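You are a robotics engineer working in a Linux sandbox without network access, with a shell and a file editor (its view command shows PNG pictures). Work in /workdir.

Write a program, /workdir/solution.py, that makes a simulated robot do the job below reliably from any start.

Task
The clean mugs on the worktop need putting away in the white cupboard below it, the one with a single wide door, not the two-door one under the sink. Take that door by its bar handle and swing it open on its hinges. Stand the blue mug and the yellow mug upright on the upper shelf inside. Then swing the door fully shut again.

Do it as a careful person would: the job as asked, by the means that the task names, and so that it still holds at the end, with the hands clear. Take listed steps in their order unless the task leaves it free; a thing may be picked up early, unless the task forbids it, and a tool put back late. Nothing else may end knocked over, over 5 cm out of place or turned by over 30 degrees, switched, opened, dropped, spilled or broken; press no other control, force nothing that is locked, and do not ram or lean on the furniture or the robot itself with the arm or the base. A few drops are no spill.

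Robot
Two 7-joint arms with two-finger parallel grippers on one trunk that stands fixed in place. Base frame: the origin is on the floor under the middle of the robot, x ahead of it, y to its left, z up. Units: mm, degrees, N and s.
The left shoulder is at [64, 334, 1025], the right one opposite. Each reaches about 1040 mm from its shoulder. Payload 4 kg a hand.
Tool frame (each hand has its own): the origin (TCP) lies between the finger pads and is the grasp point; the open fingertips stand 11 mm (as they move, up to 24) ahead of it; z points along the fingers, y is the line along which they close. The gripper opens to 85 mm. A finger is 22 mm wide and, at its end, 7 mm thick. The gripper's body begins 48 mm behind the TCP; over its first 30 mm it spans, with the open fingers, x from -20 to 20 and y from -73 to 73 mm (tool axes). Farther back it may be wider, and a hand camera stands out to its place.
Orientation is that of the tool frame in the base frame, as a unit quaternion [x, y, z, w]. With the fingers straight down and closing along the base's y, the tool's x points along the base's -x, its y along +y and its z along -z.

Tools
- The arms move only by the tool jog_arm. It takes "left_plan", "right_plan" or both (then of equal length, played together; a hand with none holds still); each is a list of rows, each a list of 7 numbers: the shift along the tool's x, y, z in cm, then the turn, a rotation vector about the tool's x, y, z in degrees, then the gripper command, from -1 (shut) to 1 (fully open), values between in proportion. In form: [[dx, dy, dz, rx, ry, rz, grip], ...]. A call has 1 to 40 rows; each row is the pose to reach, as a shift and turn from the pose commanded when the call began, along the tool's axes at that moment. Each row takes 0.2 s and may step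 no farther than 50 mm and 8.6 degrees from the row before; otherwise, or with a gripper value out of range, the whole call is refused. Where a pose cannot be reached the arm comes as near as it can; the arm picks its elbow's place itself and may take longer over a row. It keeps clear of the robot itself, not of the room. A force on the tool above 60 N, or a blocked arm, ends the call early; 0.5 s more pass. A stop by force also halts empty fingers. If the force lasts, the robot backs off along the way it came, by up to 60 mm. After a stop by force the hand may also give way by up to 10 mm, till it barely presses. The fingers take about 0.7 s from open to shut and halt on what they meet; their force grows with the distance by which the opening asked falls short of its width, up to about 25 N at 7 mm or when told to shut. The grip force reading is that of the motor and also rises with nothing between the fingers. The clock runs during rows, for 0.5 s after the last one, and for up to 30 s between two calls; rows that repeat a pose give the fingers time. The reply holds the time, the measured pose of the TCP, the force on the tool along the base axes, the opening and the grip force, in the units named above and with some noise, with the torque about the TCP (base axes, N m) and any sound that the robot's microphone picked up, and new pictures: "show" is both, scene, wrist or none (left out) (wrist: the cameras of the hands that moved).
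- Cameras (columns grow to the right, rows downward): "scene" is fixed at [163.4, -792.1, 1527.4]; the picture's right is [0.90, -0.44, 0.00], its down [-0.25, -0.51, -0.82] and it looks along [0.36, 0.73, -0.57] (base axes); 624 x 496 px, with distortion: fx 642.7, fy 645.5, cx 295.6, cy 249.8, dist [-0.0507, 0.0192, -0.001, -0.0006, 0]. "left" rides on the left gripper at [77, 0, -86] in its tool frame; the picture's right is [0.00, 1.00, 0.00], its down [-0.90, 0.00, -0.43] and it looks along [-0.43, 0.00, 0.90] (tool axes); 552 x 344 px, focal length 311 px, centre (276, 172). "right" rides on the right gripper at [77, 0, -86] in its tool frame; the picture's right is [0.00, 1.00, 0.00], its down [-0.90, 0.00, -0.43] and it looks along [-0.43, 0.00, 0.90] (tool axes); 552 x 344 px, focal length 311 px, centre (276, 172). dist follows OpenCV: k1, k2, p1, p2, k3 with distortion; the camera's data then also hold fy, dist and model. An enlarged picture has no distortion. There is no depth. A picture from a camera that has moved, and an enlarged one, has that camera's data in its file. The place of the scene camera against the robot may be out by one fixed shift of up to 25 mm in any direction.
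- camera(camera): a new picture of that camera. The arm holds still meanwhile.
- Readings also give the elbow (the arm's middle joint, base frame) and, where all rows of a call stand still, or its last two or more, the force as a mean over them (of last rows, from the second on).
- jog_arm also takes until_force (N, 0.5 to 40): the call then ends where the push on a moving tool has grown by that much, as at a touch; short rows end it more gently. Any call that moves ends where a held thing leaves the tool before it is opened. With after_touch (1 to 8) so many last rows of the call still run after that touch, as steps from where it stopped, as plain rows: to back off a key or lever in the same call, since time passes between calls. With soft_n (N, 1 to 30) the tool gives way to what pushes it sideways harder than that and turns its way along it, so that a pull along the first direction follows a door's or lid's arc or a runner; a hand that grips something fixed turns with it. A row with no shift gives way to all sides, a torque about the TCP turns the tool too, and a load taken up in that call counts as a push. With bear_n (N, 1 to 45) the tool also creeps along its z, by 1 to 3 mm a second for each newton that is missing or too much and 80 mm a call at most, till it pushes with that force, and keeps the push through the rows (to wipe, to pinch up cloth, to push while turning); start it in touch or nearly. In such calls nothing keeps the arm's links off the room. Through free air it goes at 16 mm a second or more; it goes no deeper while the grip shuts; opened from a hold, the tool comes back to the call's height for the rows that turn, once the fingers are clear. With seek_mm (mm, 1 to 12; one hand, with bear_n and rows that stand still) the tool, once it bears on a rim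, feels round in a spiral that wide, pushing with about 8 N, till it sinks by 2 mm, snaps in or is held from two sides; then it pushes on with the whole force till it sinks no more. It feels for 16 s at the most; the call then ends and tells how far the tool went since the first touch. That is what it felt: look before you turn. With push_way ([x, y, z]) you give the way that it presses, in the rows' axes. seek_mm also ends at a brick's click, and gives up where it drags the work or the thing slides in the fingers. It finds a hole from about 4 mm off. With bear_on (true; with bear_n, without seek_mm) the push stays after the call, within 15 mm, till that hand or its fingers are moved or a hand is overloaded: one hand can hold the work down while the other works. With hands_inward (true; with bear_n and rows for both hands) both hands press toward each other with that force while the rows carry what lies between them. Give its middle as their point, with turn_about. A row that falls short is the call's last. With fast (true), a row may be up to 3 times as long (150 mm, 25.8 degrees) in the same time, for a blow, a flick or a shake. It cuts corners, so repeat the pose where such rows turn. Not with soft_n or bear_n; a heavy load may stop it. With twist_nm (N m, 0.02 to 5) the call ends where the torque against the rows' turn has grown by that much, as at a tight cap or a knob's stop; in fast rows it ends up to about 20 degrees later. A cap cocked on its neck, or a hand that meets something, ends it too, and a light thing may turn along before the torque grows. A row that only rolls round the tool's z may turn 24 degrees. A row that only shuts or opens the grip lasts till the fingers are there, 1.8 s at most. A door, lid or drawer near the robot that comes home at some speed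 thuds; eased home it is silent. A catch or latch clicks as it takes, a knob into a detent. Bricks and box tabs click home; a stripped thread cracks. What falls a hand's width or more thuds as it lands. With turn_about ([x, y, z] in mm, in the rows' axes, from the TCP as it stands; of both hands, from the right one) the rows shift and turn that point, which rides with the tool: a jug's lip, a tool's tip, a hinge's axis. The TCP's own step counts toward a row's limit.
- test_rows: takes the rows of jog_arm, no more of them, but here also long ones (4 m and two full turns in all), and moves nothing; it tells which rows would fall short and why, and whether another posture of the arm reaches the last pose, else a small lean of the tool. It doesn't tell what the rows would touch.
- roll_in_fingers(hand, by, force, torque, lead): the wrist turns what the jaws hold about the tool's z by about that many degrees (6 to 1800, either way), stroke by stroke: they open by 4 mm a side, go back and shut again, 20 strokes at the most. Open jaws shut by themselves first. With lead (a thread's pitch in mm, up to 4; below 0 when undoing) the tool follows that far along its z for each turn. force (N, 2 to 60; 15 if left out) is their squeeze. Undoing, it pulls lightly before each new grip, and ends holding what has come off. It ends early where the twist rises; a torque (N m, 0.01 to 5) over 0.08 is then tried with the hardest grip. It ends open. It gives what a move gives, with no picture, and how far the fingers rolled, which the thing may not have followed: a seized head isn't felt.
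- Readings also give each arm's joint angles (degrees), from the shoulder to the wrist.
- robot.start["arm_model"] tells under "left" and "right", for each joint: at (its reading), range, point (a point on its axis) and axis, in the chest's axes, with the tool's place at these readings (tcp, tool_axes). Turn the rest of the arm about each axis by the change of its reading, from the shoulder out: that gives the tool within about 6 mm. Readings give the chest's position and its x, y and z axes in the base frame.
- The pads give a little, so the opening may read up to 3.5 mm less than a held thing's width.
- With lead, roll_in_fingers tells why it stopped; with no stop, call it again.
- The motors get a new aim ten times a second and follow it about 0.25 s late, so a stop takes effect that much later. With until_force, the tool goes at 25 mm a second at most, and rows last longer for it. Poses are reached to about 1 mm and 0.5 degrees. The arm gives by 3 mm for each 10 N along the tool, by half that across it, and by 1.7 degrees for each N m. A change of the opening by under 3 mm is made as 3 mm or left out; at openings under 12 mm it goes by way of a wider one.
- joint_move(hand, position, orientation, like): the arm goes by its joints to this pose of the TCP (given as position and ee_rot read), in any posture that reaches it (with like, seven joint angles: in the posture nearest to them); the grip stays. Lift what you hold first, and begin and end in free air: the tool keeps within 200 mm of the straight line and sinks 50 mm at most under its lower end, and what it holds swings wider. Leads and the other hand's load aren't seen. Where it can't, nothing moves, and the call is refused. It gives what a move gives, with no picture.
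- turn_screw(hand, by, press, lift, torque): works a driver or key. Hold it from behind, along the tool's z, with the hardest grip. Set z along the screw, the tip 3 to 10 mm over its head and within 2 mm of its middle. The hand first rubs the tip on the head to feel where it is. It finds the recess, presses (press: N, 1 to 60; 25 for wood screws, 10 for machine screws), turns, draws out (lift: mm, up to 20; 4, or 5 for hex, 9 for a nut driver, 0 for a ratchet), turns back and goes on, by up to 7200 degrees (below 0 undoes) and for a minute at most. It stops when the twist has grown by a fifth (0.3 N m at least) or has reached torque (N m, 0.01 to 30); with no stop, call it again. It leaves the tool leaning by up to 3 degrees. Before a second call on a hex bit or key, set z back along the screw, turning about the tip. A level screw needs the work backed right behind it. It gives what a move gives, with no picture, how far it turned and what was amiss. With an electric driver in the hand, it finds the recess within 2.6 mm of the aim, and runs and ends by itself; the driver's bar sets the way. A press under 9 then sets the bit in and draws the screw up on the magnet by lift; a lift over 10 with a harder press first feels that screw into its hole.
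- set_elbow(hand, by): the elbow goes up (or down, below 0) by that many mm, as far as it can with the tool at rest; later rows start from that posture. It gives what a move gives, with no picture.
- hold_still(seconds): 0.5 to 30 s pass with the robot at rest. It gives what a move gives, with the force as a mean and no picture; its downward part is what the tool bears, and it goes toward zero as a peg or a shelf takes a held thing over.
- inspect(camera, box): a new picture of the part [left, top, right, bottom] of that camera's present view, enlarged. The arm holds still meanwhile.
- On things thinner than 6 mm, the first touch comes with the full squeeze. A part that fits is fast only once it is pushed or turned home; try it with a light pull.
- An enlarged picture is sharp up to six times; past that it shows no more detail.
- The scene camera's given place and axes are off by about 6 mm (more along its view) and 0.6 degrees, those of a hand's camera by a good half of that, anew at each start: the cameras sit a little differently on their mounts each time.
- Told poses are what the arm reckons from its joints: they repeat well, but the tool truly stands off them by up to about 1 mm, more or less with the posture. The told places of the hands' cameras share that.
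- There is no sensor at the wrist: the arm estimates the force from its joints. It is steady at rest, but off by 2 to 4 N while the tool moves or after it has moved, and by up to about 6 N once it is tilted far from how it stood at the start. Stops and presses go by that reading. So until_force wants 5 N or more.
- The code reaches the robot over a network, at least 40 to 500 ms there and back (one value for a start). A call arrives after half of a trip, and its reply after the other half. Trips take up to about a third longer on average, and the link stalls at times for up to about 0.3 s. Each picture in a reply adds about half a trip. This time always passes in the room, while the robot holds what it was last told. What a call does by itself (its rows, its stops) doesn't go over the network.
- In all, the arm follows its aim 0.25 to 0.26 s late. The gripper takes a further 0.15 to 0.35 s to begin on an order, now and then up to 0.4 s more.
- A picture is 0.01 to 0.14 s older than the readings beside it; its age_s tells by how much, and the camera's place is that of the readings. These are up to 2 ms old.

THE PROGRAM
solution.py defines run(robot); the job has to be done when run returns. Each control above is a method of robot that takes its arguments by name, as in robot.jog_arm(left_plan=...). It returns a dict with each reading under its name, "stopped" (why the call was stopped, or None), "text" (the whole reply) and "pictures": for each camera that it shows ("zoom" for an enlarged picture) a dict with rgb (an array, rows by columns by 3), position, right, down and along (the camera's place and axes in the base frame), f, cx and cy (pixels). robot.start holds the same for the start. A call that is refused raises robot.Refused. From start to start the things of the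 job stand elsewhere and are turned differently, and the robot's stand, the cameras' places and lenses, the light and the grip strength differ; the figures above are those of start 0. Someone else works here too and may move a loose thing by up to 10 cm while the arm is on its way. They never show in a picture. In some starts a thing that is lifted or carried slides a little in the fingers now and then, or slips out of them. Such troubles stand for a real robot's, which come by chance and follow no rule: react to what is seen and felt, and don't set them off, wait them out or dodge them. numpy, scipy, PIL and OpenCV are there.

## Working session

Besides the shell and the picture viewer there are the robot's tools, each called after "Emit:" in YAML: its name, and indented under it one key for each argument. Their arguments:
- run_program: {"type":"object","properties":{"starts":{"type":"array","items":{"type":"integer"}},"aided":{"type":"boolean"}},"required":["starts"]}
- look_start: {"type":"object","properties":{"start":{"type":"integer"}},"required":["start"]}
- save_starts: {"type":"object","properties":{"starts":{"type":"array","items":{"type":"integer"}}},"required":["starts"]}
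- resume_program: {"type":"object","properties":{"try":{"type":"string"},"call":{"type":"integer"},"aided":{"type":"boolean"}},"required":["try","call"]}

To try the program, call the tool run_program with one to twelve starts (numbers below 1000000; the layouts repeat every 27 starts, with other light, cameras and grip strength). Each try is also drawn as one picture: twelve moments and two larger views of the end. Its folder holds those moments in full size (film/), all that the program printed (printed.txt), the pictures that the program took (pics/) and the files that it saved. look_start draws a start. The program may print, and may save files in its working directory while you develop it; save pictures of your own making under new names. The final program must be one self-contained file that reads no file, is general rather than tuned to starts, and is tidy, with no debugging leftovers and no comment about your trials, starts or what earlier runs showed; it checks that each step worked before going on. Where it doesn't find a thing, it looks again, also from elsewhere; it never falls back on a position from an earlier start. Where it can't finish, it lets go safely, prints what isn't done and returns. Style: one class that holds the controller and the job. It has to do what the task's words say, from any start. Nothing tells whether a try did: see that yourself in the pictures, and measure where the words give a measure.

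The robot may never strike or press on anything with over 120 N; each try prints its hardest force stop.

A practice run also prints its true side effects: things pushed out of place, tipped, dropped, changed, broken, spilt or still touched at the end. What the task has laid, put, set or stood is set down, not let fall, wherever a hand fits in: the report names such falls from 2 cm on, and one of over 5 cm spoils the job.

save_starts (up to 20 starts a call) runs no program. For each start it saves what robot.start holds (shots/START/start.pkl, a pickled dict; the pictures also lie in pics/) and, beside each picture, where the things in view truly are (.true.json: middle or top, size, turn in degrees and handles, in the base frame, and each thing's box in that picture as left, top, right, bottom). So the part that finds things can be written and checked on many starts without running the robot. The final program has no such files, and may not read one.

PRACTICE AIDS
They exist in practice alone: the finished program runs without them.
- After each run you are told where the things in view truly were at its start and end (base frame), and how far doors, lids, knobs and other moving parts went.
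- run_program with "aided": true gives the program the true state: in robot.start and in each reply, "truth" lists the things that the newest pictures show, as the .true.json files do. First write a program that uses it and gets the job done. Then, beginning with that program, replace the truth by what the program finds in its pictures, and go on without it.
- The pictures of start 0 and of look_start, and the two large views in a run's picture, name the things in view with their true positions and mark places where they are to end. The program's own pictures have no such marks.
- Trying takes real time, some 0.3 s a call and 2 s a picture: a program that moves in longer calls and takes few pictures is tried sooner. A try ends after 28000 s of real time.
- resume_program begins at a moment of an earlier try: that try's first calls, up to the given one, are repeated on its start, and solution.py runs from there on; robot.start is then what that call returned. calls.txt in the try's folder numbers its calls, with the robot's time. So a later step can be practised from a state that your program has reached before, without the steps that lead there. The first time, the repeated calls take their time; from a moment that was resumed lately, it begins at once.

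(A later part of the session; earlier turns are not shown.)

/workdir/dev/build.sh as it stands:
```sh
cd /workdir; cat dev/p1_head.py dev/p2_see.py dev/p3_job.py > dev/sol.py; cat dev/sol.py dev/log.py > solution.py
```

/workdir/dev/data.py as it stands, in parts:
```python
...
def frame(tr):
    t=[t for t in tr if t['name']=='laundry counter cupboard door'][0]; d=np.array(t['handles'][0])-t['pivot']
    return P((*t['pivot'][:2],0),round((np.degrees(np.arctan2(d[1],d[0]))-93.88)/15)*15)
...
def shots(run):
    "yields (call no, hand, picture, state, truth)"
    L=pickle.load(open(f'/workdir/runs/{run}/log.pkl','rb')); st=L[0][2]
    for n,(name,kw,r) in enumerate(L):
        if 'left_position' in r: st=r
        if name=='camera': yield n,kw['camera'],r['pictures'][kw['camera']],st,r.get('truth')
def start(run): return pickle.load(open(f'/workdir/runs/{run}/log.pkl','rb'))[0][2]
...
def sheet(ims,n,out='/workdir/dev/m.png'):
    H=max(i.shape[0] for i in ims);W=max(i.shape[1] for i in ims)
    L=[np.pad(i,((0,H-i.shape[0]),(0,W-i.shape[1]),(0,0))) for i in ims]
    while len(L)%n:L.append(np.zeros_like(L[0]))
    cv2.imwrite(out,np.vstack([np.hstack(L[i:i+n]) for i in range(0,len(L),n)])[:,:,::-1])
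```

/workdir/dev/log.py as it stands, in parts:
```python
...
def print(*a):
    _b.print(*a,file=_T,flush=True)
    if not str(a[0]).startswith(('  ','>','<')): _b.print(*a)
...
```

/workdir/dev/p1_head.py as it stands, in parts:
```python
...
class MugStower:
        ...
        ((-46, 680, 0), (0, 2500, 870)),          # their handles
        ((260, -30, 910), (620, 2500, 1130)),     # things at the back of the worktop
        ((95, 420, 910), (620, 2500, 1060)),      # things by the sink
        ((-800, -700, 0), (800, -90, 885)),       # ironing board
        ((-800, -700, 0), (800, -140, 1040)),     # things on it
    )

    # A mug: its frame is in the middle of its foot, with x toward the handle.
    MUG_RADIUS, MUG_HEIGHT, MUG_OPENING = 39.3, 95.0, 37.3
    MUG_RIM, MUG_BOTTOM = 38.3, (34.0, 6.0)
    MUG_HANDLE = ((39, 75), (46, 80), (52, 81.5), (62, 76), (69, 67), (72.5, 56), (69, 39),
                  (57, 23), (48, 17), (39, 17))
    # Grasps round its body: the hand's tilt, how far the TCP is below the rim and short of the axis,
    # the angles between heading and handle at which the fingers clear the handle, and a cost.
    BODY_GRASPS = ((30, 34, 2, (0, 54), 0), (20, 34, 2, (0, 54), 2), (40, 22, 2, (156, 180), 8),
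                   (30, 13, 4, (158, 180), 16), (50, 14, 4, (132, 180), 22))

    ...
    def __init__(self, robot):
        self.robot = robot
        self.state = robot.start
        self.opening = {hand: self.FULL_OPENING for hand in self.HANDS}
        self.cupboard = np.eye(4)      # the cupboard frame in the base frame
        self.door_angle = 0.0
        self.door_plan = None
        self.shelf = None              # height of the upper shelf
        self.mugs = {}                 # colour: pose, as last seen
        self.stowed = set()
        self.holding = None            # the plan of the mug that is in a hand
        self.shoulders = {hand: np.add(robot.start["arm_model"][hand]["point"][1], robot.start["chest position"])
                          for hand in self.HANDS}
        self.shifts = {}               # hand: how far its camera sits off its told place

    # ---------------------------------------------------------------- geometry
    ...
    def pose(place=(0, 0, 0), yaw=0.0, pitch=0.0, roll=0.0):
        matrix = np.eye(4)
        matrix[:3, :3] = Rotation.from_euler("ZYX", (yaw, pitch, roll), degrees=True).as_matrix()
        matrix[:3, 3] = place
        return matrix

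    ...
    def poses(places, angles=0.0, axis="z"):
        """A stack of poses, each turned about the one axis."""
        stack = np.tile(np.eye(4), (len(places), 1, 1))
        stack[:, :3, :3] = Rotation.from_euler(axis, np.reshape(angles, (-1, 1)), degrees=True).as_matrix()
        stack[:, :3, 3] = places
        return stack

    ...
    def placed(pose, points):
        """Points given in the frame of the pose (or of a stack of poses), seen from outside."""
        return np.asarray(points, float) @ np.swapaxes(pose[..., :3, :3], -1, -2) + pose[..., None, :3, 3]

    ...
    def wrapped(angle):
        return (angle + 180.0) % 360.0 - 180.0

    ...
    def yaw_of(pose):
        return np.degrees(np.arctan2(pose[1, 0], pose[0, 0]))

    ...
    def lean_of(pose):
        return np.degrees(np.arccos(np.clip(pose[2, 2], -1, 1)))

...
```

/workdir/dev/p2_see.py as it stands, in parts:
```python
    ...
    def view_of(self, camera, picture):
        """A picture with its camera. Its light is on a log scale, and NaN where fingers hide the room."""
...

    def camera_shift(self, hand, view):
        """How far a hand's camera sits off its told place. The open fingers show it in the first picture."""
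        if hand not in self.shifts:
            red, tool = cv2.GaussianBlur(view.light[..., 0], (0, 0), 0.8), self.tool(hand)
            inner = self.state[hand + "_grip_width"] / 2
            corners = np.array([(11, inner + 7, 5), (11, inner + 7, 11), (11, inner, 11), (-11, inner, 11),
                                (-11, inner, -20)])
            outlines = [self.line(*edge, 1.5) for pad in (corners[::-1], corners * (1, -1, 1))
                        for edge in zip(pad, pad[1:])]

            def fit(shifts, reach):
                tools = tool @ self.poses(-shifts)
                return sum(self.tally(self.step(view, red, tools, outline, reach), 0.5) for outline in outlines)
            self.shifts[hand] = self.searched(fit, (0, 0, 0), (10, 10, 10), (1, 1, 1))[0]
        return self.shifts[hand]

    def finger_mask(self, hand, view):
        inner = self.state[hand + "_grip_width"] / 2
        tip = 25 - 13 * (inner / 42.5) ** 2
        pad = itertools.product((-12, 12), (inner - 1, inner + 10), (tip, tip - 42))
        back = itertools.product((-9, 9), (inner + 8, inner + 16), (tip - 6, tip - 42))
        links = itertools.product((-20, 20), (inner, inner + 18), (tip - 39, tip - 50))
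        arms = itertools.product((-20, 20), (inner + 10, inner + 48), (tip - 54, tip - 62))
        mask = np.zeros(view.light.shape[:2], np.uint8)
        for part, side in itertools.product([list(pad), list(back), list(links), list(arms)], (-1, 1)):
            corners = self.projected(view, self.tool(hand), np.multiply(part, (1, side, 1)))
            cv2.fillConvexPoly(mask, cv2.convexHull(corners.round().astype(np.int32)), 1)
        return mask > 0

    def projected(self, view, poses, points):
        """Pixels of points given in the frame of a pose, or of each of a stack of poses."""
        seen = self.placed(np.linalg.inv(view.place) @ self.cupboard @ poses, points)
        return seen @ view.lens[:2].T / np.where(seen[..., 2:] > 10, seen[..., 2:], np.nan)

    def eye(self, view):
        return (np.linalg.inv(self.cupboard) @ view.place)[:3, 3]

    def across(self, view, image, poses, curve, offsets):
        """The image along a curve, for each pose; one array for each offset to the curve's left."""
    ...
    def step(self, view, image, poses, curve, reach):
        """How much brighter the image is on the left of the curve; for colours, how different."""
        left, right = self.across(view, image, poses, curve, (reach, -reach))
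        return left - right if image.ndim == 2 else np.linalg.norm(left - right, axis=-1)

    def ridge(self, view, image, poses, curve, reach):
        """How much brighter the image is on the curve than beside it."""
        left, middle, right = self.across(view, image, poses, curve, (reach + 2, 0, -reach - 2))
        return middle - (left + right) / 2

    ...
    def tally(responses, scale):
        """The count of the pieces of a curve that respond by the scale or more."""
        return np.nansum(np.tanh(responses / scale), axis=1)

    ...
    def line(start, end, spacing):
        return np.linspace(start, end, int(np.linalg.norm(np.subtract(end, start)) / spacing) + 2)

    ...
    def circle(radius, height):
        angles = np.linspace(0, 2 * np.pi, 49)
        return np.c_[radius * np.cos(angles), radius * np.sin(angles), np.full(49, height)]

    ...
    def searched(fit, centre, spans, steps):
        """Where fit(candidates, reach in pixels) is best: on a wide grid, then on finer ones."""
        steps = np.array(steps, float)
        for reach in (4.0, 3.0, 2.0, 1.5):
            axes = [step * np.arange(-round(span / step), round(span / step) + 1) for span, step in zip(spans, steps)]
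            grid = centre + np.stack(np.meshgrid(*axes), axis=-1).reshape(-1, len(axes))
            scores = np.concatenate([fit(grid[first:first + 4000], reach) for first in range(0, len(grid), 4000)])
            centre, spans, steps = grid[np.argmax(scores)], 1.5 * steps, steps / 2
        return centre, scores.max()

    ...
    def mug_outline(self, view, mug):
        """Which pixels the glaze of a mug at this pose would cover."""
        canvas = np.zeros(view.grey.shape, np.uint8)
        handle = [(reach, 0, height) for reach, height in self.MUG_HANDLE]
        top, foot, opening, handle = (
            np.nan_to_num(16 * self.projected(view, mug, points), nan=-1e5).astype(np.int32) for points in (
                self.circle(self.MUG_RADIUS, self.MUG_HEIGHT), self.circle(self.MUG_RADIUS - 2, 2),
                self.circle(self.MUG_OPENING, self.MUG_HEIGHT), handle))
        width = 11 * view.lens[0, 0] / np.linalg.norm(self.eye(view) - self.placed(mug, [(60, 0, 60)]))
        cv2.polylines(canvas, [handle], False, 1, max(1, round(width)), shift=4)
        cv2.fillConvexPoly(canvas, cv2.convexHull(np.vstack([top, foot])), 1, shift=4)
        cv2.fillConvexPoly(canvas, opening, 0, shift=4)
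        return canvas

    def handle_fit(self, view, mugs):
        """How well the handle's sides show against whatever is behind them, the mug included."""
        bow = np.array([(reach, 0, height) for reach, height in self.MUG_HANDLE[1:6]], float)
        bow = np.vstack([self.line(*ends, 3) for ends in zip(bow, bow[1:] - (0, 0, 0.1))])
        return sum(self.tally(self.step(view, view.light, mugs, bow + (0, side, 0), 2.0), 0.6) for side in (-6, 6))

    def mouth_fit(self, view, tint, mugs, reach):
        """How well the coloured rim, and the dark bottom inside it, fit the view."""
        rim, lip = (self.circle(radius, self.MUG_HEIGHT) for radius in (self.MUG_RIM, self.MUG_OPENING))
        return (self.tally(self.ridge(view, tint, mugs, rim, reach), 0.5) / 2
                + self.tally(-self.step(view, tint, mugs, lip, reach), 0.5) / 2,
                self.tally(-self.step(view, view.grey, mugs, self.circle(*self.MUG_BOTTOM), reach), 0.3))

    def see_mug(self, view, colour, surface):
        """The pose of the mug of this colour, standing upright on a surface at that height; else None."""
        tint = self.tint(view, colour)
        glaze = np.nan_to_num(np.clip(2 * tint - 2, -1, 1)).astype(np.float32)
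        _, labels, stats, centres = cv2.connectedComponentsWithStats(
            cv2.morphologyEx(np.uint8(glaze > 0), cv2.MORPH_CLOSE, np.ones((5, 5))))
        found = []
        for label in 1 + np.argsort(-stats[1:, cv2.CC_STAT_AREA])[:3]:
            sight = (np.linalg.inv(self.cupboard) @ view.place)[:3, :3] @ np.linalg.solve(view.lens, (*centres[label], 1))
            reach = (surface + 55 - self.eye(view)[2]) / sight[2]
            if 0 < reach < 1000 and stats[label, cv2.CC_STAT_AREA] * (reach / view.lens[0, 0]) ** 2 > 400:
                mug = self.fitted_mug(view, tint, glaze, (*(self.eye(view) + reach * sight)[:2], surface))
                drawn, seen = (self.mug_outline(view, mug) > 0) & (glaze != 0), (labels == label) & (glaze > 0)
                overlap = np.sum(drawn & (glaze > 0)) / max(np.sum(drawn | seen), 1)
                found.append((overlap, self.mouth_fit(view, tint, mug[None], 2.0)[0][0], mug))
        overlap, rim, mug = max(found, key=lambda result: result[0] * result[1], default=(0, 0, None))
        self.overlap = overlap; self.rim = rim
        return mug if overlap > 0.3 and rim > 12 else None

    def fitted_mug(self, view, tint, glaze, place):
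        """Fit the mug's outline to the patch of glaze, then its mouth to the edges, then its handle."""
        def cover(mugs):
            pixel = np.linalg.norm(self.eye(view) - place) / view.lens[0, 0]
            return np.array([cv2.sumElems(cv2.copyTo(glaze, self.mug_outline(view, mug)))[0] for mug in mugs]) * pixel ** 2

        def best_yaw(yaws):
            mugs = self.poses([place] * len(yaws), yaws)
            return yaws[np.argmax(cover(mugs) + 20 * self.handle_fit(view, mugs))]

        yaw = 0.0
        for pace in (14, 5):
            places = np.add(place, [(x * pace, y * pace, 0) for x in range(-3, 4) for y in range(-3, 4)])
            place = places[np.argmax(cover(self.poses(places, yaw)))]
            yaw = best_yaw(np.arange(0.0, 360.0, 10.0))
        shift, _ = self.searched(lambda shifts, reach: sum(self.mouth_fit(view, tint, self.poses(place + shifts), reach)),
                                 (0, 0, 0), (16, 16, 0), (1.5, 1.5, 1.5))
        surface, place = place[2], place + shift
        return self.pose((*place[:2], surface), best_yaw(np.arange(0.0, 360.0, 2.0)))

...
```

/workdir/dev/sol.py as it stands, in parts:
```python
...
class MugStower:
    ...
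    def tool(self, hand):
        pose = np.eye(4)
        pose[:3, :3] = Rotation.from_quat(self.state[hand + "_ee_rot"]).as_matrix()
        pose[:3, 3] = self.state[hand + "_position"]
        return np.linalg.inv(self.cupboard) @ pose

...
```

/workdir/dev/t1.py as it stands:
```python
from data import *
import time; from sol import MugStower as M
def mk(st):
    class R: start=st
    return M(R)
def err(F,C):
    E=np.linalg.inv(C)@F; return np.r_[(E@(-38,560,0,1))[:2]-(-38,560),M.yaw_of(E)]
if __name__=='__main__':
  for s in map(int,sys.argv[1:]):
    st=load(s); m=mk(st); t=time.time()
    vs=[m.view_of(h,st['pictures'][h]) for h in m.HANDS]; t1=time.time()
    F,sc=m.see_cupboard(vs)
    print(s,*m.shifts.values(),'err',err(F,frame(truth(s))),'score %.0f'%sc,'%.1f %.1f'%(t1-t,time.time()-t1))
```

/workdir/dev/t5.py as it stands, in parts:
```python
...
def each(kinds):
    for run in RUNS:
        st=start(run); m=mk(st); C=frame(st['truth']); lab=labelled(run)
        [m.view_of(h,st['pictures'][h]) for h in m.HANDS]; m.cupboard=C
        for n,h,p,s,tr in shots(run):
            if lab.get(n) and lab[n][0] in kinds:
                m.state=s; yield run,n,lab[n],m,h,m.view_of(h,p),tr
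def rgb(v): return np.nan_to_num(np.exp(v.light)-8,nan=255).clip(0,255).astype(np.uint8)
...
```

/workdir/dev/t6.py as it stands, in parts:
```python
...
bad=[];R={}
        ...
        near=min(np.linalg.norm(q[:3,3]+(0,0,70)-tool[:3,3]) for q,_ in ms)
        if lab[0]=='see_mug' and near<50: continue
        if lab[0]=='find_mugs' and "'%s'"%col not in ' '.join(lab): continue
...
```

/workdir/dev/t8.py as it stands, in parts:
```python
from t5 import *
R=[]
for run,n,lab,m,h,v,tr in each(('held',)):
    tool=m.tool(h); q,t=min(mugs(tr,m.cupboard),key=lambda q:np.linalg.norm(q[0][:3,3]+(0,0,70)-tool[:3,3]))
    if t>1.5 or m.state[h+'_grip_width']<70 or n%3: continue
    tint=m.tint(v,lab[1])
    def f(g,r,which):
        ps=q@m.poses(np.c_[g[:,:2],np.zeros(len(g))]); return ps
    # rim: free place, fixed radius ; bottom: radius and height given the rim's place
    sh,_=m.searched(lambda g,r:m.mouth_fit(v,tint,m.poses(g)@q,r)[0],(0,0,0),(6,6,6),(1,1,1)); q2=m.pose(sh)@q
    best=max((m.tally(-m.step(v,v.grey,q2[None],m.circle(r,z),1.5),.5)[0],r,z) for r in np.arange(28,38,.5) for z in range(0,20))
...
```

View /workdir/dev/m.png

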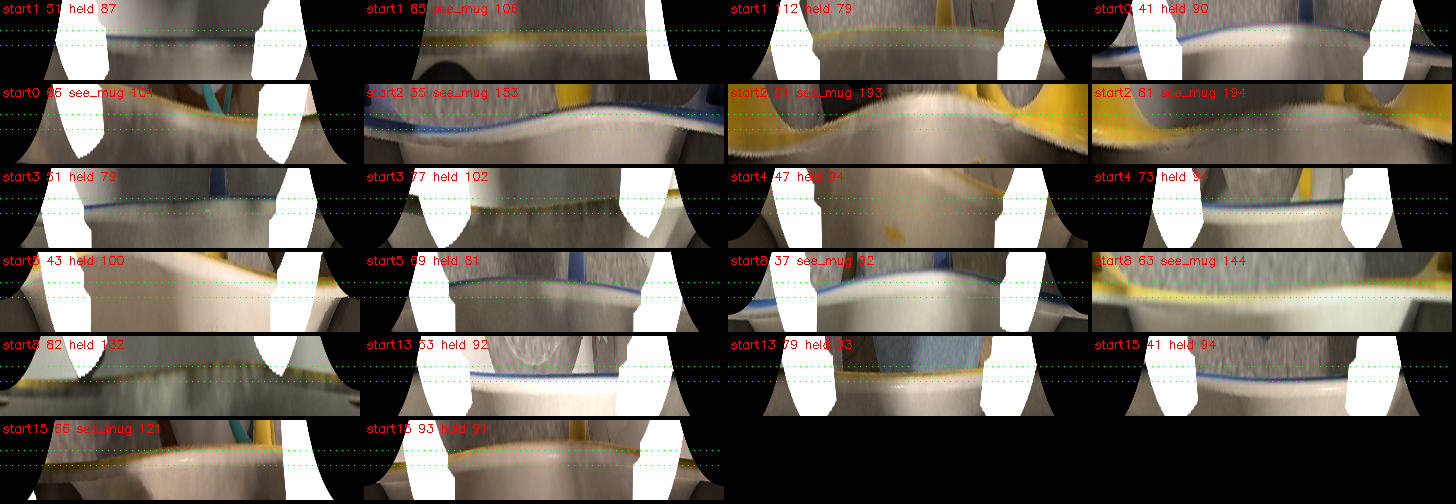

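```bash
cd /workdir/dev; cat > t10.py <<'E'
from t5 import *
ims=[]
for run in RUNS:
    st=start(run); m=mk(st); C=frame(st['truth']); v0={h:m.view_of(h,st['pictures'][h]) for h in m.HANDS}; s0=dict(m.shifts); R={h:[] for h in m.HANDS}
    for h in m.HANDS:
        if (run,h) in (('008_start4','left'),('008_start5','right'),('008_start0','right'),('008_start2','left')):
            im=cv2.resize(st['pictures'][h]['rgb'][190:,80:480],None,fx=2,fy=2)
            for s in(-1,1):
                uv=m.projected(v0[h],m.tool(h),np.array([(11,49.5,5),(11,49.5,11),(11,42.5,11),(-11,42.5,11),(-11,42.5,-20)])*(1,s,1))
                cv2.polylines(im,[np.round((uv-(80,190))*2+.5).astype(np.int32)],False,(255,0,0),1)
            ims.append(im)
    for n,h,p,s,tr in shots(run):
        if s[h+'_grip_width']>84:
            m.state=s; m.shifts={}; m.view_of(h,p); R[h].append(m.shifts[h])
    print(run,*[(h[0]+' %s med %s sd %s'%(s0[h],np.median(R[h],0),np.std(R[h],0))) for h in m.HANDS if R[h]])
sheet(ims,2)
E
python t10.py
```

```text
007_start1 l [-2.9 -0.2  6.1] med [-2.6  0.   6.1] sd [3.  3.3 1.7] r [ 3.  -3.6  0.9] med [ 3.1 -3.6  0.7] sd [0.5 0.2 0.1]
008_start0 l [ 0.1 -3.1 -5.5] med [ 0.  -3.5 -5.9] sd [2.1 0.7 7. ] r [ 5.9 -3.5 -7.4] med [ 0.6 -0.1  1.6] sd [4.6 2.5 3.2]
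008_start2 l [ 2.2  0.5 -5.9] med [ 2.1 -0.5 -6.1] sd [1.3 0.6 6.8] r [-1.5  1.8  1.4] med [ 0.   1.8 -0.4] sd [0.4 0.1 0.2]
008_start3 l [-3.6  3.   5.8] med [-3.1  2.1  6.9] sd [3.5 4.  2.8] r [-0.4  0.9  4.4] med [0.3 1.9 5.2] sd [0.3 0.4 0.2]
008_start4 l [ 6.  -5.2 -5.4] med [-3.2 -0.1  5.9] sd [3.  3.9 1.8] r [0.9 3.5 6.9] med [1.2 2.6 6.5] sd [2.8 3.3 2.5]
008_start5 l [ 0.1 -1.8  5.4] med [-0.1 -0.7  5.2] sd [3.7 4.3 2.8] r [  8.1  -0.6 -12.1] med [ 1.9  2.8 -3.2] sd [4.8 2.4 6. ]
008_start8 l [ 4.1  1.2 -5.6] med [ 3.6  1.5 -6.8] sd [2.2 0.9 6.5] r [ 0.8 -1.8  1.8] med [ 1.6 -2.8  0.6] sd [2.  2.9 5.1]
008_start13 l [-1.5  0.6  1.4] med [-0.4  0.4  1.9] sd [1.3 2.7 3.4] r [0.6 0.  1.8] med [2.1 0.6 2. ] sd [0.2 0.8 0. ]
008_start15 l [ 2.1  3.8 -4.1] med [ 2.4  3.1 -3.5] sd [0.6 1.7 5.2] r [ 1.  -3.   0.9] med [ 1.5 -2.9  1.4] sd [0.6 0.2 4. ]
```

View /workdir/dev/m.png

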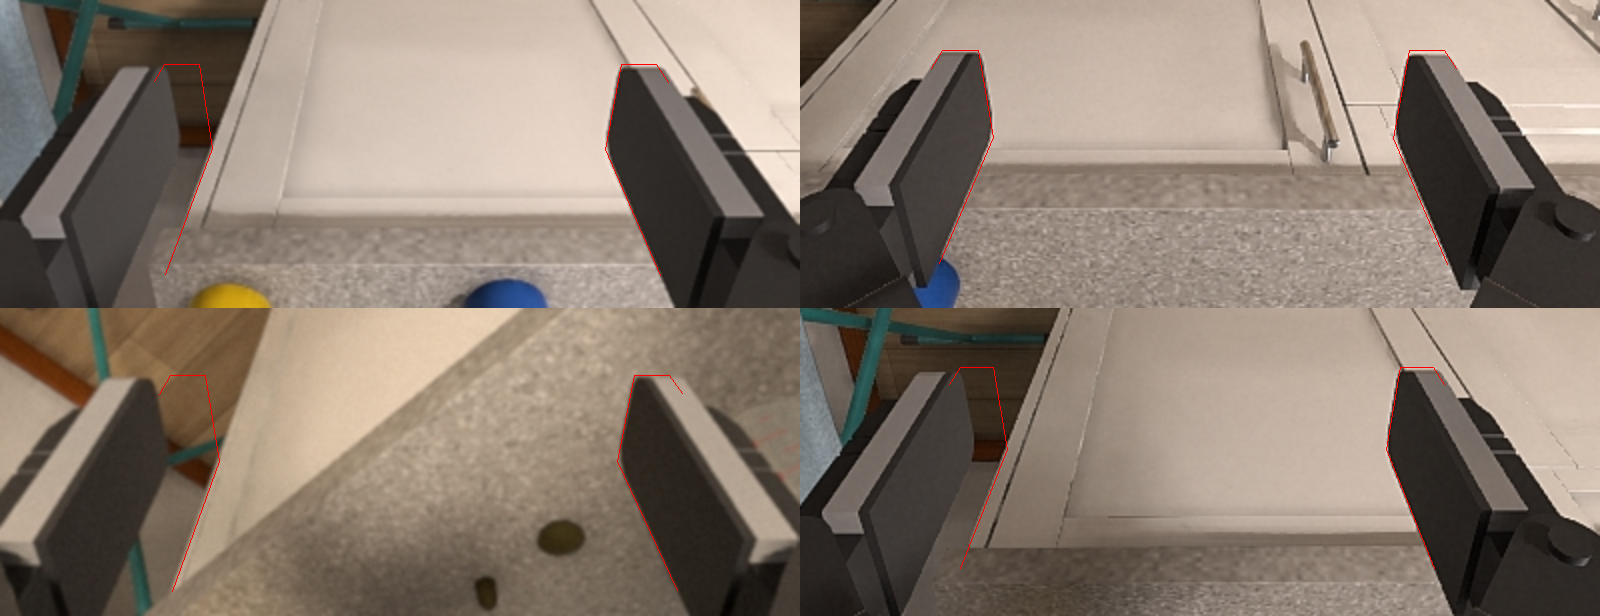

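```bash
cd /workdir/dev; python - <<'E'
s=open('p2_see.py').read()
a=s.index('    def camera_shift('); b=s.index("    def finger_mask(")
s=s[:a]+'''    def camera_shift(self, hand, view):
        """How far a hand's camera sits off its told place, as the open pads show in its first pictures."""
        pictures = self.pad_pictures[hand]
        if len(pictures) < 4 and self.state[hand + "_grip_width"] > self.FULL_OPENING - 1:
            pictures.append(cv2.GaussianBlur(view.light, (0, 0), 0.8))
            light, tool, pads = np.mean(pictures, axis=0), self.tool(hand), []
            for side in (-1, 1):
                corners = np.array([(-11, 42.5, -20), (-11, 42.5, 11), (11, 42.5, 11), (11, 49.5, 11)]) * (1, side, 1)
                u, v = self.projected(view, tool, [(0, 42.5 * side, -8)])[0].astype(int)
                shade = np.median(light[v - 8:v + 9, u - 8:u + 9], axis=(0, 1))
                unlike = np.tanh(np.linalg.norm(light - shade, axis=-1) / 0.4)
                pads.append((side * unlike, [self.line(*edge, 1.5) for edge in zip(corners, corners[1:])]))

            def fit(shifts, reach):
                tools = tool @ self.poses(-shifts)
                return sum(np.nansum(self.step(view, unlike, tools, np.vstack(edges[:2]), reach), axis=1)
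                           + 2 * self.tally(self.step(view, light, tools, edges[2], reach), 0.8)
                           for unlike, edges in pads) - 0.03 * np.sum(shifts ** 2, axis=1)
            self.shifts[hand] = self.searched(fit, (0, 0, 0), (10, 10, 10), (1, 1, 1))[0]
        return self.shifts[hand]

'''+s[b:]
open('p2_see.py','w').write(s)
h=open('p1_head.py').read()
h=h.replace("""        self.shifts = {}               # hand: how far its camera sits off its told place
""","""        self.shifts = {hand: np.zeros(3) for hand in self.HANDS}    # of the cameras on their mounts
        self.pad_pictures = {hand: [] for hand in self.HANDS}
""")
open('p1_head.py','w').write(h)
E
sh build.sh; cat > t10.py <<'E'
from t5 import *
for run in RUNS:
    st=start(run); m=mk(st); v0={h:m.view_of(h,st['pictures'][h]) for h in m.HANDS}; s0=dict(m.shifts); R={h:[] for h in m.HANDS}
    for n,h,p,s,tr in shots(run):
        if s[h+'_grip_width']>84: m.state=s; m.view_of(h,p)
    s1=dict(m.shifts)
    for n,h,p,s,tr in shots(run):
        if s[h+'_grip_width']>84:
            m.state=s; m.pad_pictures[h]=[]; m.view_of(h,p); R[h].append(m.shifts[h])
    print(run,*[(h[0]+' %s %s med %s sd %.1f'%(s0[h],s1[h],np.median(R[h],0),np.std(R[h],0).max())) for h in m.HANDS if R[h]])
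E
python t10.py
```

```text
007_start1 l [-4.1 -0.2  6.5] [-4.   0.2  6.9] med [-3.6  0.2  6.5] sd 4.2 r [ 1.9 -3.6  1.4] [ 1.4 -3.2  1.1] med [ 2.  -3.4  1.1] sd 0.4
008_start0 l [-1.  -3.2 -4.6] [-1.6 -3.  -4.9] med [-1.1 -3.4 -4.4] sd 4.8 r [-0.4 -0.4  1.6] [-0.1 -0.2  1.1] med [-0.8  0.   2.2] sd 4.2
008_start2 l [ 1.6  0.4 -5. ] [ 1.5  0.  -4.9] med [ 1.4 -0.1 -4.9] sd 5.7 r [-1.   1.1  0.8] [-0.4  1.6  0.4] med [-1.4  1.9 -0.4] sd 0.3
008_start3 l [-4.1  2.9  6.5] [-4.1  2.   6.6] med [-4.1  2.1  7.1] sd 2.9 r [-1.6  0.8  5.4] [-1.4  2.2  6.6] med [-0.8  1.7  6.6] sd 0.7
008_start4 l [-4.6 -0.2  6.9] [-4.9 -0.4  6.4] med [-4.9  0.   6.2] sd 4.1 r [-0.1  3.5  7.1] [1.4 1.9 7.2] med [0.1 2.4 6.4] sd 4.7
008_start5 l [-0.9 -1.8  5.9] [-0.6 -1.   5.6] med [-1.9 -0.7  5.4] sd 3.6 r [ 2.   2.5 -2.8] [ 0.5  1.9 -3. ] med [ 1.1  2.2 -2.8] sd 3.1
008_start8 l [ 3.1  1.1 -4.2] [ 2.1  1.4 -5.1] med [ 2.4  1.5 -5.1] sd 6.2 r [ 0.1 -2.5  0.6] [-0.1 -2.1  0.9] med [ 0.6 -2.1  2.1] sd 4.1
008_start13 l [-1.4  0.6  2.4] [-2.1  0.9  0.9] med [-1.5  0.4  2.1] sd 3.6 r [-0.6 -0.1  3.4] [0.6 1.2 3.9] med [1.1 0.7 3.1] sd 0.7
008_start15 l [ 1.1  3.6 -2.9] [ 0.9  3.2 -3.1] med [ 1.1  3.1 -2.2] sd 4.7 r [-0.6 -2.9  0.9] [ 0.6 -2.5  2.1] med [ 0.9 -2.5  2.8] sd 0.9
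```

```bash
cd /workdir/dev; python - <<'E'
s=open('p2_see.py').read()
a=s.index('    def mouth_fit('); b=s.index("    def see_mug(")
s=s[:a]+'''    def mouth_fit(self, view, tint, mugs, reach):
        """How well the rim with its thin line of glaze, and the dark bottom inside, fit the view."""
        rim = self.circle(self.MUG_OPENING, self.MUG_HEIGHT)
        outside, line, inside = self.across(view, view.light, mugs, rim, (reach + 1, 0, -reach))
        contrast = np.maximum(np.linalg.norm(inside - line, axis=-1), np.linalg.norm(inside - outside, axis=-1) / 2)
        return (self.tally(contrast - 0.06, 0.35) / 2 + self.tally(self.ridge(view, tint, mugs, rim, reach), 0.4) / 2,
                self.tally(self.step(view, view.grey, mugs, self.circle(*self.MUG_BOTTOM), reach), 0.3))

'''+s[b:]
open('p2_see.py','w').write(s)
E
sed -i 's/MUG_RADIUS, MUG_HEIGHT, MUG_OPENING = 39.3, 95.0, 37.3/MUG_RADIUS, MUG_HEIGHT, MUG_OPENING = 39.3, 95.0, 38.3/; s/    MUG_RIM, MUG_BOTTOM = .*/    MUG_BOTTOM = (33.5, 11.0)/' p1_head.py
python - <<'E'
import numpy as np
# which side is "left" for a counter-clockwise circle seen from above: v is down
a=np.radians([0,5]); px=np.c_[np.cos(a),-np.sin(a)]; d=px[1]-px[0]; print('left points', 'outward' if (d[::-1]*(1,-1))@px[0]>0 else 'inward')
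E
```

```text
left points inward
```

```bash
cd /workdir/dev; python - <<'E'
s=open('p2_see.py').read()
s=s.replace("rim, (reach + 1, 0, -reach))","rim, (-reach - 1, 0, reach + 1))").replace("self.tally(self.step(view, view.grey, mugs, self.circle(*self.MUG_BOTTOM)","self.tally(-self.step(view, view.grey, mugs, self.circle(*self.MUG_BOTTOM)")
s=s.replace("(0, 0, 0), (16, 16, 0), (1.5, 1.5, 1.5))","(0, 0, 0), (9, 9, 0), (1, 1, 0.5))")
s=s.replace("self.circle(self.MUG_OPENING, self.MUG_HEIGHT), handle))","self.circle(self.MUG_OPENING - 0.5, self.MUG_HEIGHT), handle))")
open('p2_see.py','w').write(s)
E
sh build.sh; python t8.py; python t6.py m
```

```text
35 [ 0.9 -0.9  0.  31.1 34.   8.  20.6] [1.2 0.9 1.2 8.5 1.2 4.8 4.3] [-1.4 -2.8 -3.4 15.8 32.   0.  17. ]
007_start1 30 blue survey [-6.  -1.1 -3. ] 0.76 36
007_start1 30 yellow survey [-10.6   6.6   2. ] 0.75 27
007_start1 36 blue near [nan nan nan] 0.23 2
007_start1 58 yellow survey [-9.8  7.6  2. ] 0.77 29
007_start1 64 yellow near [nan nan nan] 0.37 1
007_start1 73 yellow far [-6.7  2.2  5. ] 0.76 29
007_start1 77 yellow survey [-9.   1.9  3. ] 0.72 30
007_start1 83 yellow near [nan nan nan] 0.16 2
008_start0 64 yellow near [nan nan nan] 0.27 3
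008_start2 29 yellow survey [-7.2  1.   7. ] 0.73 30
008_start2 57 yellow survey [-1.8 -3.3  9. ] 0.77 31
008_start3 58 yellow survey [-8.1  5.8 -0. ] 0.74 32
008_start4 30 blue survey [-7.4 -0.7  0. ] 0.75 27
008_start4 34 yellow far [ -1.7   0.2 -43. ] 0.80 22
008_start4 36 yellow near [ -0.6  -0.3 -35. ] 0.80 34
008_start4 54 yellow shelf [ -0.6  -0.1 -31. ] 0.77 33
008_start4 58 blue survey [-7.5 -1.   0. ] 0.76 29
008_start4 64 blue near [nan nan nan] 0.36 6
008_start8 29 yellow survey [-7.9  0.9  2. ] 0.72 29
008_start8 57 yellow survey [-4.5  1.4  8. ] 0.71 29
008_start8 63 yellow near [nan nan nan] 0.27 2
008_start13 72 yellow near [nan nan nan] 0.45 3
survey 32 [-2.9  1.   1.6 76.9 31.8  1.3] [4.3 3.2 3.1 4.5 6.2 0.2] [-10.6  -4.2  -4.   67.8  20.6   1.2] [ 5.5  7.6  9.  86.5 45.4  2.3]
far 25 [-1.1  0.1 -1.6 81.6 35.6  1.4] [1.5 1.4 8.6 4.8 6.5 0.4] [ -6.7  -3.4 -43.   71.6  22.4   1.3] [ 0.9  2.5  5.  89.9 45.5  2.4]
near 21 [ 0.  -0.6 -2.  64.8 26.7  1.4] [ 0.6  1.1  9.3 25.3 17.8  0.2] [ -1.   -3.6 -35.   15.8   0.6   1.3] [ 1.6  1.5  4.  89.8 46.6  2.4]
shelf 17 [-1.4 -0.3 -1.6 76.4 37.7  1.3] [1.3 0.9 7.5 9.5 5.7 0. ] [ -3.5  -2.3 -31.   52.5  24.7   1.3] [ 0.9  1.5  3.  90.6 46.2  1.3]
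```

```bash
cd /workdir/dev; python - <<'E'
s=open('p2_see.py').read()
a=s.index('    def mouth_fit(')
s=s[:a]+'''    def rim_fit(self, view, tint, mugs, reach):
        """How well the rim, white inside a thin line of glaze, fits the view."""
        rim = self.circle(self.MUG_RIM, self.MUG_HEIGHT)
        outside, line, inside = self.across(view, view.light, mugs, rim, (-reach - 1, 0, reach + 1))
        contrast = np.maximum(np.linalg.norm(inside - line, axis=-1), np.linalg.norm(inside - outside, axis=-1) / 2)
        return (self.tally(contrast - 0.06, 0.35) + self.tally(self.ridge(view, tint, mugs, rim, reach), 0.4)) / 2

    def see_mug(self, view, colour, surface, yaw=None):
        """The pose of the mug of this colour, standing upright on a surface at that height; else None.

        yaw is where its handle was last seen to point; it counts where the view leaves that open.
        """
        tint = self.tint(view, colour)
        glaze = np.nan_to_num(np.clip(2 * tint - 2, -1, 1)).astype(np.float32)
        _, labels, stats, centres = cv2.connectedComponentsWithStats(
            cv2.morphologyEx(np.uint8(glaze > 0), cv2.MORPH_CLOSE, np.ones((5, 5))))
        camera, found = np.linalg.inv(self.cupboard) @ view.place, []
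        for label in 1 + np.argsort(-stats[1:, cv2.CC_STAT_AREA])[:3]:
            sight = camera[:3, :3] @ np.linalg.solve(view.lens, (*centres[label], 1))
            depth = (surface + 55 - camera[2, 3]) / sight[2]
            if 0 < depth < 1000 and stats[label, cv2.CC_STAT_AREA] * (depth / view.lens[0, 0]) ** 2 > 400:
                mug = self.fitted_mug(view, tint, glaze, (*(camera[:3, 3] + depth * sight)[:2], surface), yaw)
                drawn, seen = (self.mug_outline(view, mug) > 0) & (glaze != 0), (labels == label) & (glaze > 0)
                overlap = np.sum(drawn & (glaze > 0)) / max(np.sum(drawn | seen), 1)
                found.append((overlap, self.rim_fit(view, tint, mug[None], 2.0)[0], mug))
        overlap, rim, mug = max(found, key=lambda result: result[0] * result[1], default=(0, 0, None))
        self.overlap = overlap; self.rim = rim
        return mug if overlap > 0.42 and rim > 15 else None

    def fitted_mug(self, view, tint, glaze, place, last_yaw):
        """Fit the mug's outline to a patch of glaze, then its rim to the edges, then its handle."""
        def cover(mugs):
            pixel = np.linalg.norm(self.eye(view) - place) / view.lens[0, 0]
            return pixel ** 2 * np.array([cv2.copyTo(glaze, self.mug_outline(view, mug)).sum() for mug in mugs])

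        def best_yaw(pace):
            yaws = np.arange(0.0, 360.0, pace)
            mugs = self.poses([place] * len(yaws), yaws)
            known = 0 if last_yaw is None else 200 * np.exp(-(self.wrapped(yaws - last_yaw) / 15) ** 2)
            return yaws[np.argmax(cover(mugs) + 20 * self.handle_fit(view, mugs) + known)]

        yaw = last_yaw or 0.0
        for pace in (14, 5, 2):
            places = np.add(place, [(x * pace, y * pace, 0) for x in range(-3, 4) for y in range(-3, 4)])
            place = places[np.argmax(cover(self.poses(places, yaw)))]
            yaw = best_yaw(10)
        place = place + self.searched(lambda shifts, reach: self.rim_fit(view, tint, self.poses(place + shifts), reach),
                                      (0, 0, 0), (3, 3, 0), (1, 1, 0))[0]
        return self.pose(place, best_yaw(2))

    def see_mouth(self, view, colour, expected, heading, held):
        """The pose of a mug right before the camera, from its rim and the dark bottom inside; else None.

        A mug that stands may be off to any side. One that is held may have slid down or pitched.
        """
        mouth = expected @ self.pose((0, 0, self.MUG_HEIGHT), heading - self.yaw_of(expected))
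        tint, bottom = self.tint(view, colour), self.circle(*self.MUG_BOTTOM)

        def mugs(guesses):
            return mouth @ self.poses(guesses[:, :3], guesses[:, 3], "y") @ np.linalg.inv(mouth) @ expected

        def fits(guesses, reach):
            return (self.rim_fit(view, tint, mugs(guesses), reach),
                    -self.tally(self.step(view, view.grey, mugs(guesses), bottom, reach), 0.3) * held)
        grid = (((0, 0, -18, 0), (20, 0, 28, 24), (1.2, 1.5, 2, 3)) if held
                else ((0, 0, 0, 0), (14, 14, 0, 0), (1, 1, 1, 0)))
        best, _ = self.searched(lambda guesses, reach: sum(fits(guesses, reach)), *grid)
        rim, inside = np.ravel(fits(best[None], 2.0))
        self.parts = rim, inside
        return mugs(best[None])[0] if rim + inside > (20 if held else 14) else None
'''
s=s.replace("self.circle(self.MUG_OPENING - 0.5, self.MUG_HEIGHT), handle))","self.circle(self.MUG_RIM - 0.5, self.MUG_HEIGHT), handle))")
s=s.replace("axes = [step * np.arange(-round(span / step), round(span / step) + 1) for span, step in zip(spans, steps)]","counts = np.round(spans / np.maximum(steps, 1e-9))\n            axes = [step * np.arange(-count, count + 1) for count, step in zip(counts, steps)]")
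open('p2_see.py','w').write(s)
E
sed -i 's/MUG_RADIUS, MUG_HEIGHT, MUG_OPENING = /MUG_RADIUS, MUG_HEIGHT, MUG_RIM = /; s/    MUG_BOTTOM = .*/    MUG_BOTTOM = (34.0, 8.0)/' p1_head.py; sh build.sh
cat > t11.py <<'E'
from t5 import *
import time
R={'held':[],'near':[]}; bad=[]; last=None
for run,n,lab,m,h,v,tr in each(('held','see_mug')):
    tool=m.tool(h); q,t=min(mugs(tr,m.cupboard),key=lambda q:np.linalg.norm(q[0][:3,3]+(0,0,70)-tool[:3,3]))
    hd=np.degrees(np.arctan2(tool[1,2],tool[0,2])); d=np.linalg.norm(q[:3,3]+(0,0,70)-tool[:3,3])
    if lab[0]=='see_mug':
        if d<50: grip=np.linalg.inv(tool)@q
        if not 50<d<90: continue
        ex=m.pose((5,-4,0))@q; col=lab[2]; kind='near'
    else:
        if m.state[h+'_grip_width']<70: continue
        ex=tool@grip; col=lab[1]; kind='held'
    t0=time.time(); g=m.see_mouth(v,col,ex,hd,kind=='held'); t0=time.time()-t0
    if g is None: e=np.full(4,np.nan)
    else:
        e=np.r_[m.placed(g,[(19,0,47.3)])[0]-m.placed(q,[(19,0,47.3)])[0],m.lean_of(g)-t]
    R[kind].append(np.r_[e,m.parts,t0*10])
    if not (abs(e)<(5,5,5,4)).all():
        print(run,n,col,kind,e,t,np.array(m.parts)); im=rgb(v)
        if g is not None:
            for c in (m.circle(38.3,95),m.circle(*m.MUG_BOTTOM)): cv2.polylines(im,[m.projected(v,g,c).round().astype(np.int32)],True,(255,0,0),1)
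        bad.append(im)
for k,r in R.items(): print(k,len(r),np.nanmean(r,0),np.nanstd(r,0),np.nanmin(r,0),np.nanmax(r,0))
if bad: sheet(bad[:9],3)
E
sed -i "s/if lab\[0\]=='see_mug' and near<50/if lab[0]=='see_mug' and near<90/" t6.py; python t6.py m; python t11.py
```

```text
007_start1 30 yellow survey [-8.8  4.1  0. ] 0.81 31
007_start1 58 yellow survey [-8.9  5.9  0. ] 0.80 31
007_start1 77 yellow survey [-7.1  1.2  3. ] 0.78 33
008_start3 58 yellow survey [-6.6  4.8 -0. ] 0.78 35
008_start4 34 yellow far [  0.3  -0.3 -43. ] 0.90 27
008_start4 54 yellow shelf [ -0.1   0.  -33. ] 0.79 33
008_start8 29 yellow survey [-6.7  0.4  2. ] 0.75 30
survey 32 [-1.9  0.9  0.6 81.2 34.9  1.4] [3.  2.6 2.3 3.8 6.4 0.2] [-8.9 -3.9 -3.  73.7 23.1  1.3] [ 2.2  5.9  7.  88.1 46.5  2.5]
far 25 [-0.4 -0.1 -1.6 85.2 38.2  1.5] [1.3 1.5 8.6 5.3 5.8 0.4] [ -4.7  -3.4 -43.   75.1  27.2   1.3] [ 1.8  2.7  3.  93.1 46.2  2.6]
shelf 17 [-0.5 -0.4 -1.6 80.2 40.   1.4] [ 1.6  1.   7.9 10.8  4.2  0. ] [ -3.6  -2.4 -33.   51.6  32.7   1.3] [ 2.2  1.2  3.  92.5 46.4  1.4]
008_start2 68 yellow held [ 0.6 -5.1 -1.4  0.9] 0 [22.  30.1]
008_start2 70 yellow held [ 1.6 -5.2 -2.6  1.1] 0 [21.4 30.3]
008_start8 70 yellow held [-7.6 -1.6 13.3  0.8] 7 [ 9.5 26.6]
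008_start8 72 yellow held [ 0.2 -1.7 19.1 -5.9] 7 [ 5.5 25.9]
held 112 [ 0.9 -1.2 -0.3  0.3 21.3 36.4  3.7] [1.5 1.2 2.6 0.9 4.9 6.1 0.2] [-7.6 -5.2 -4.8 -5.9  5.5 23.3  3.3] [ 4.4  1.8 19.1  2.1 31.8 48.   4.2]
near 21 [-0.5 -0.3  1.3  0.  42.3  0.   0.4] [0.8 1.3 0.9 0.  5.  0.  0. ] [-2.2 -3.1 -1.   0.  30.   0.   0.4] [ 0.7  2.4  2.6  0.  47.8  0.   0.5]
```

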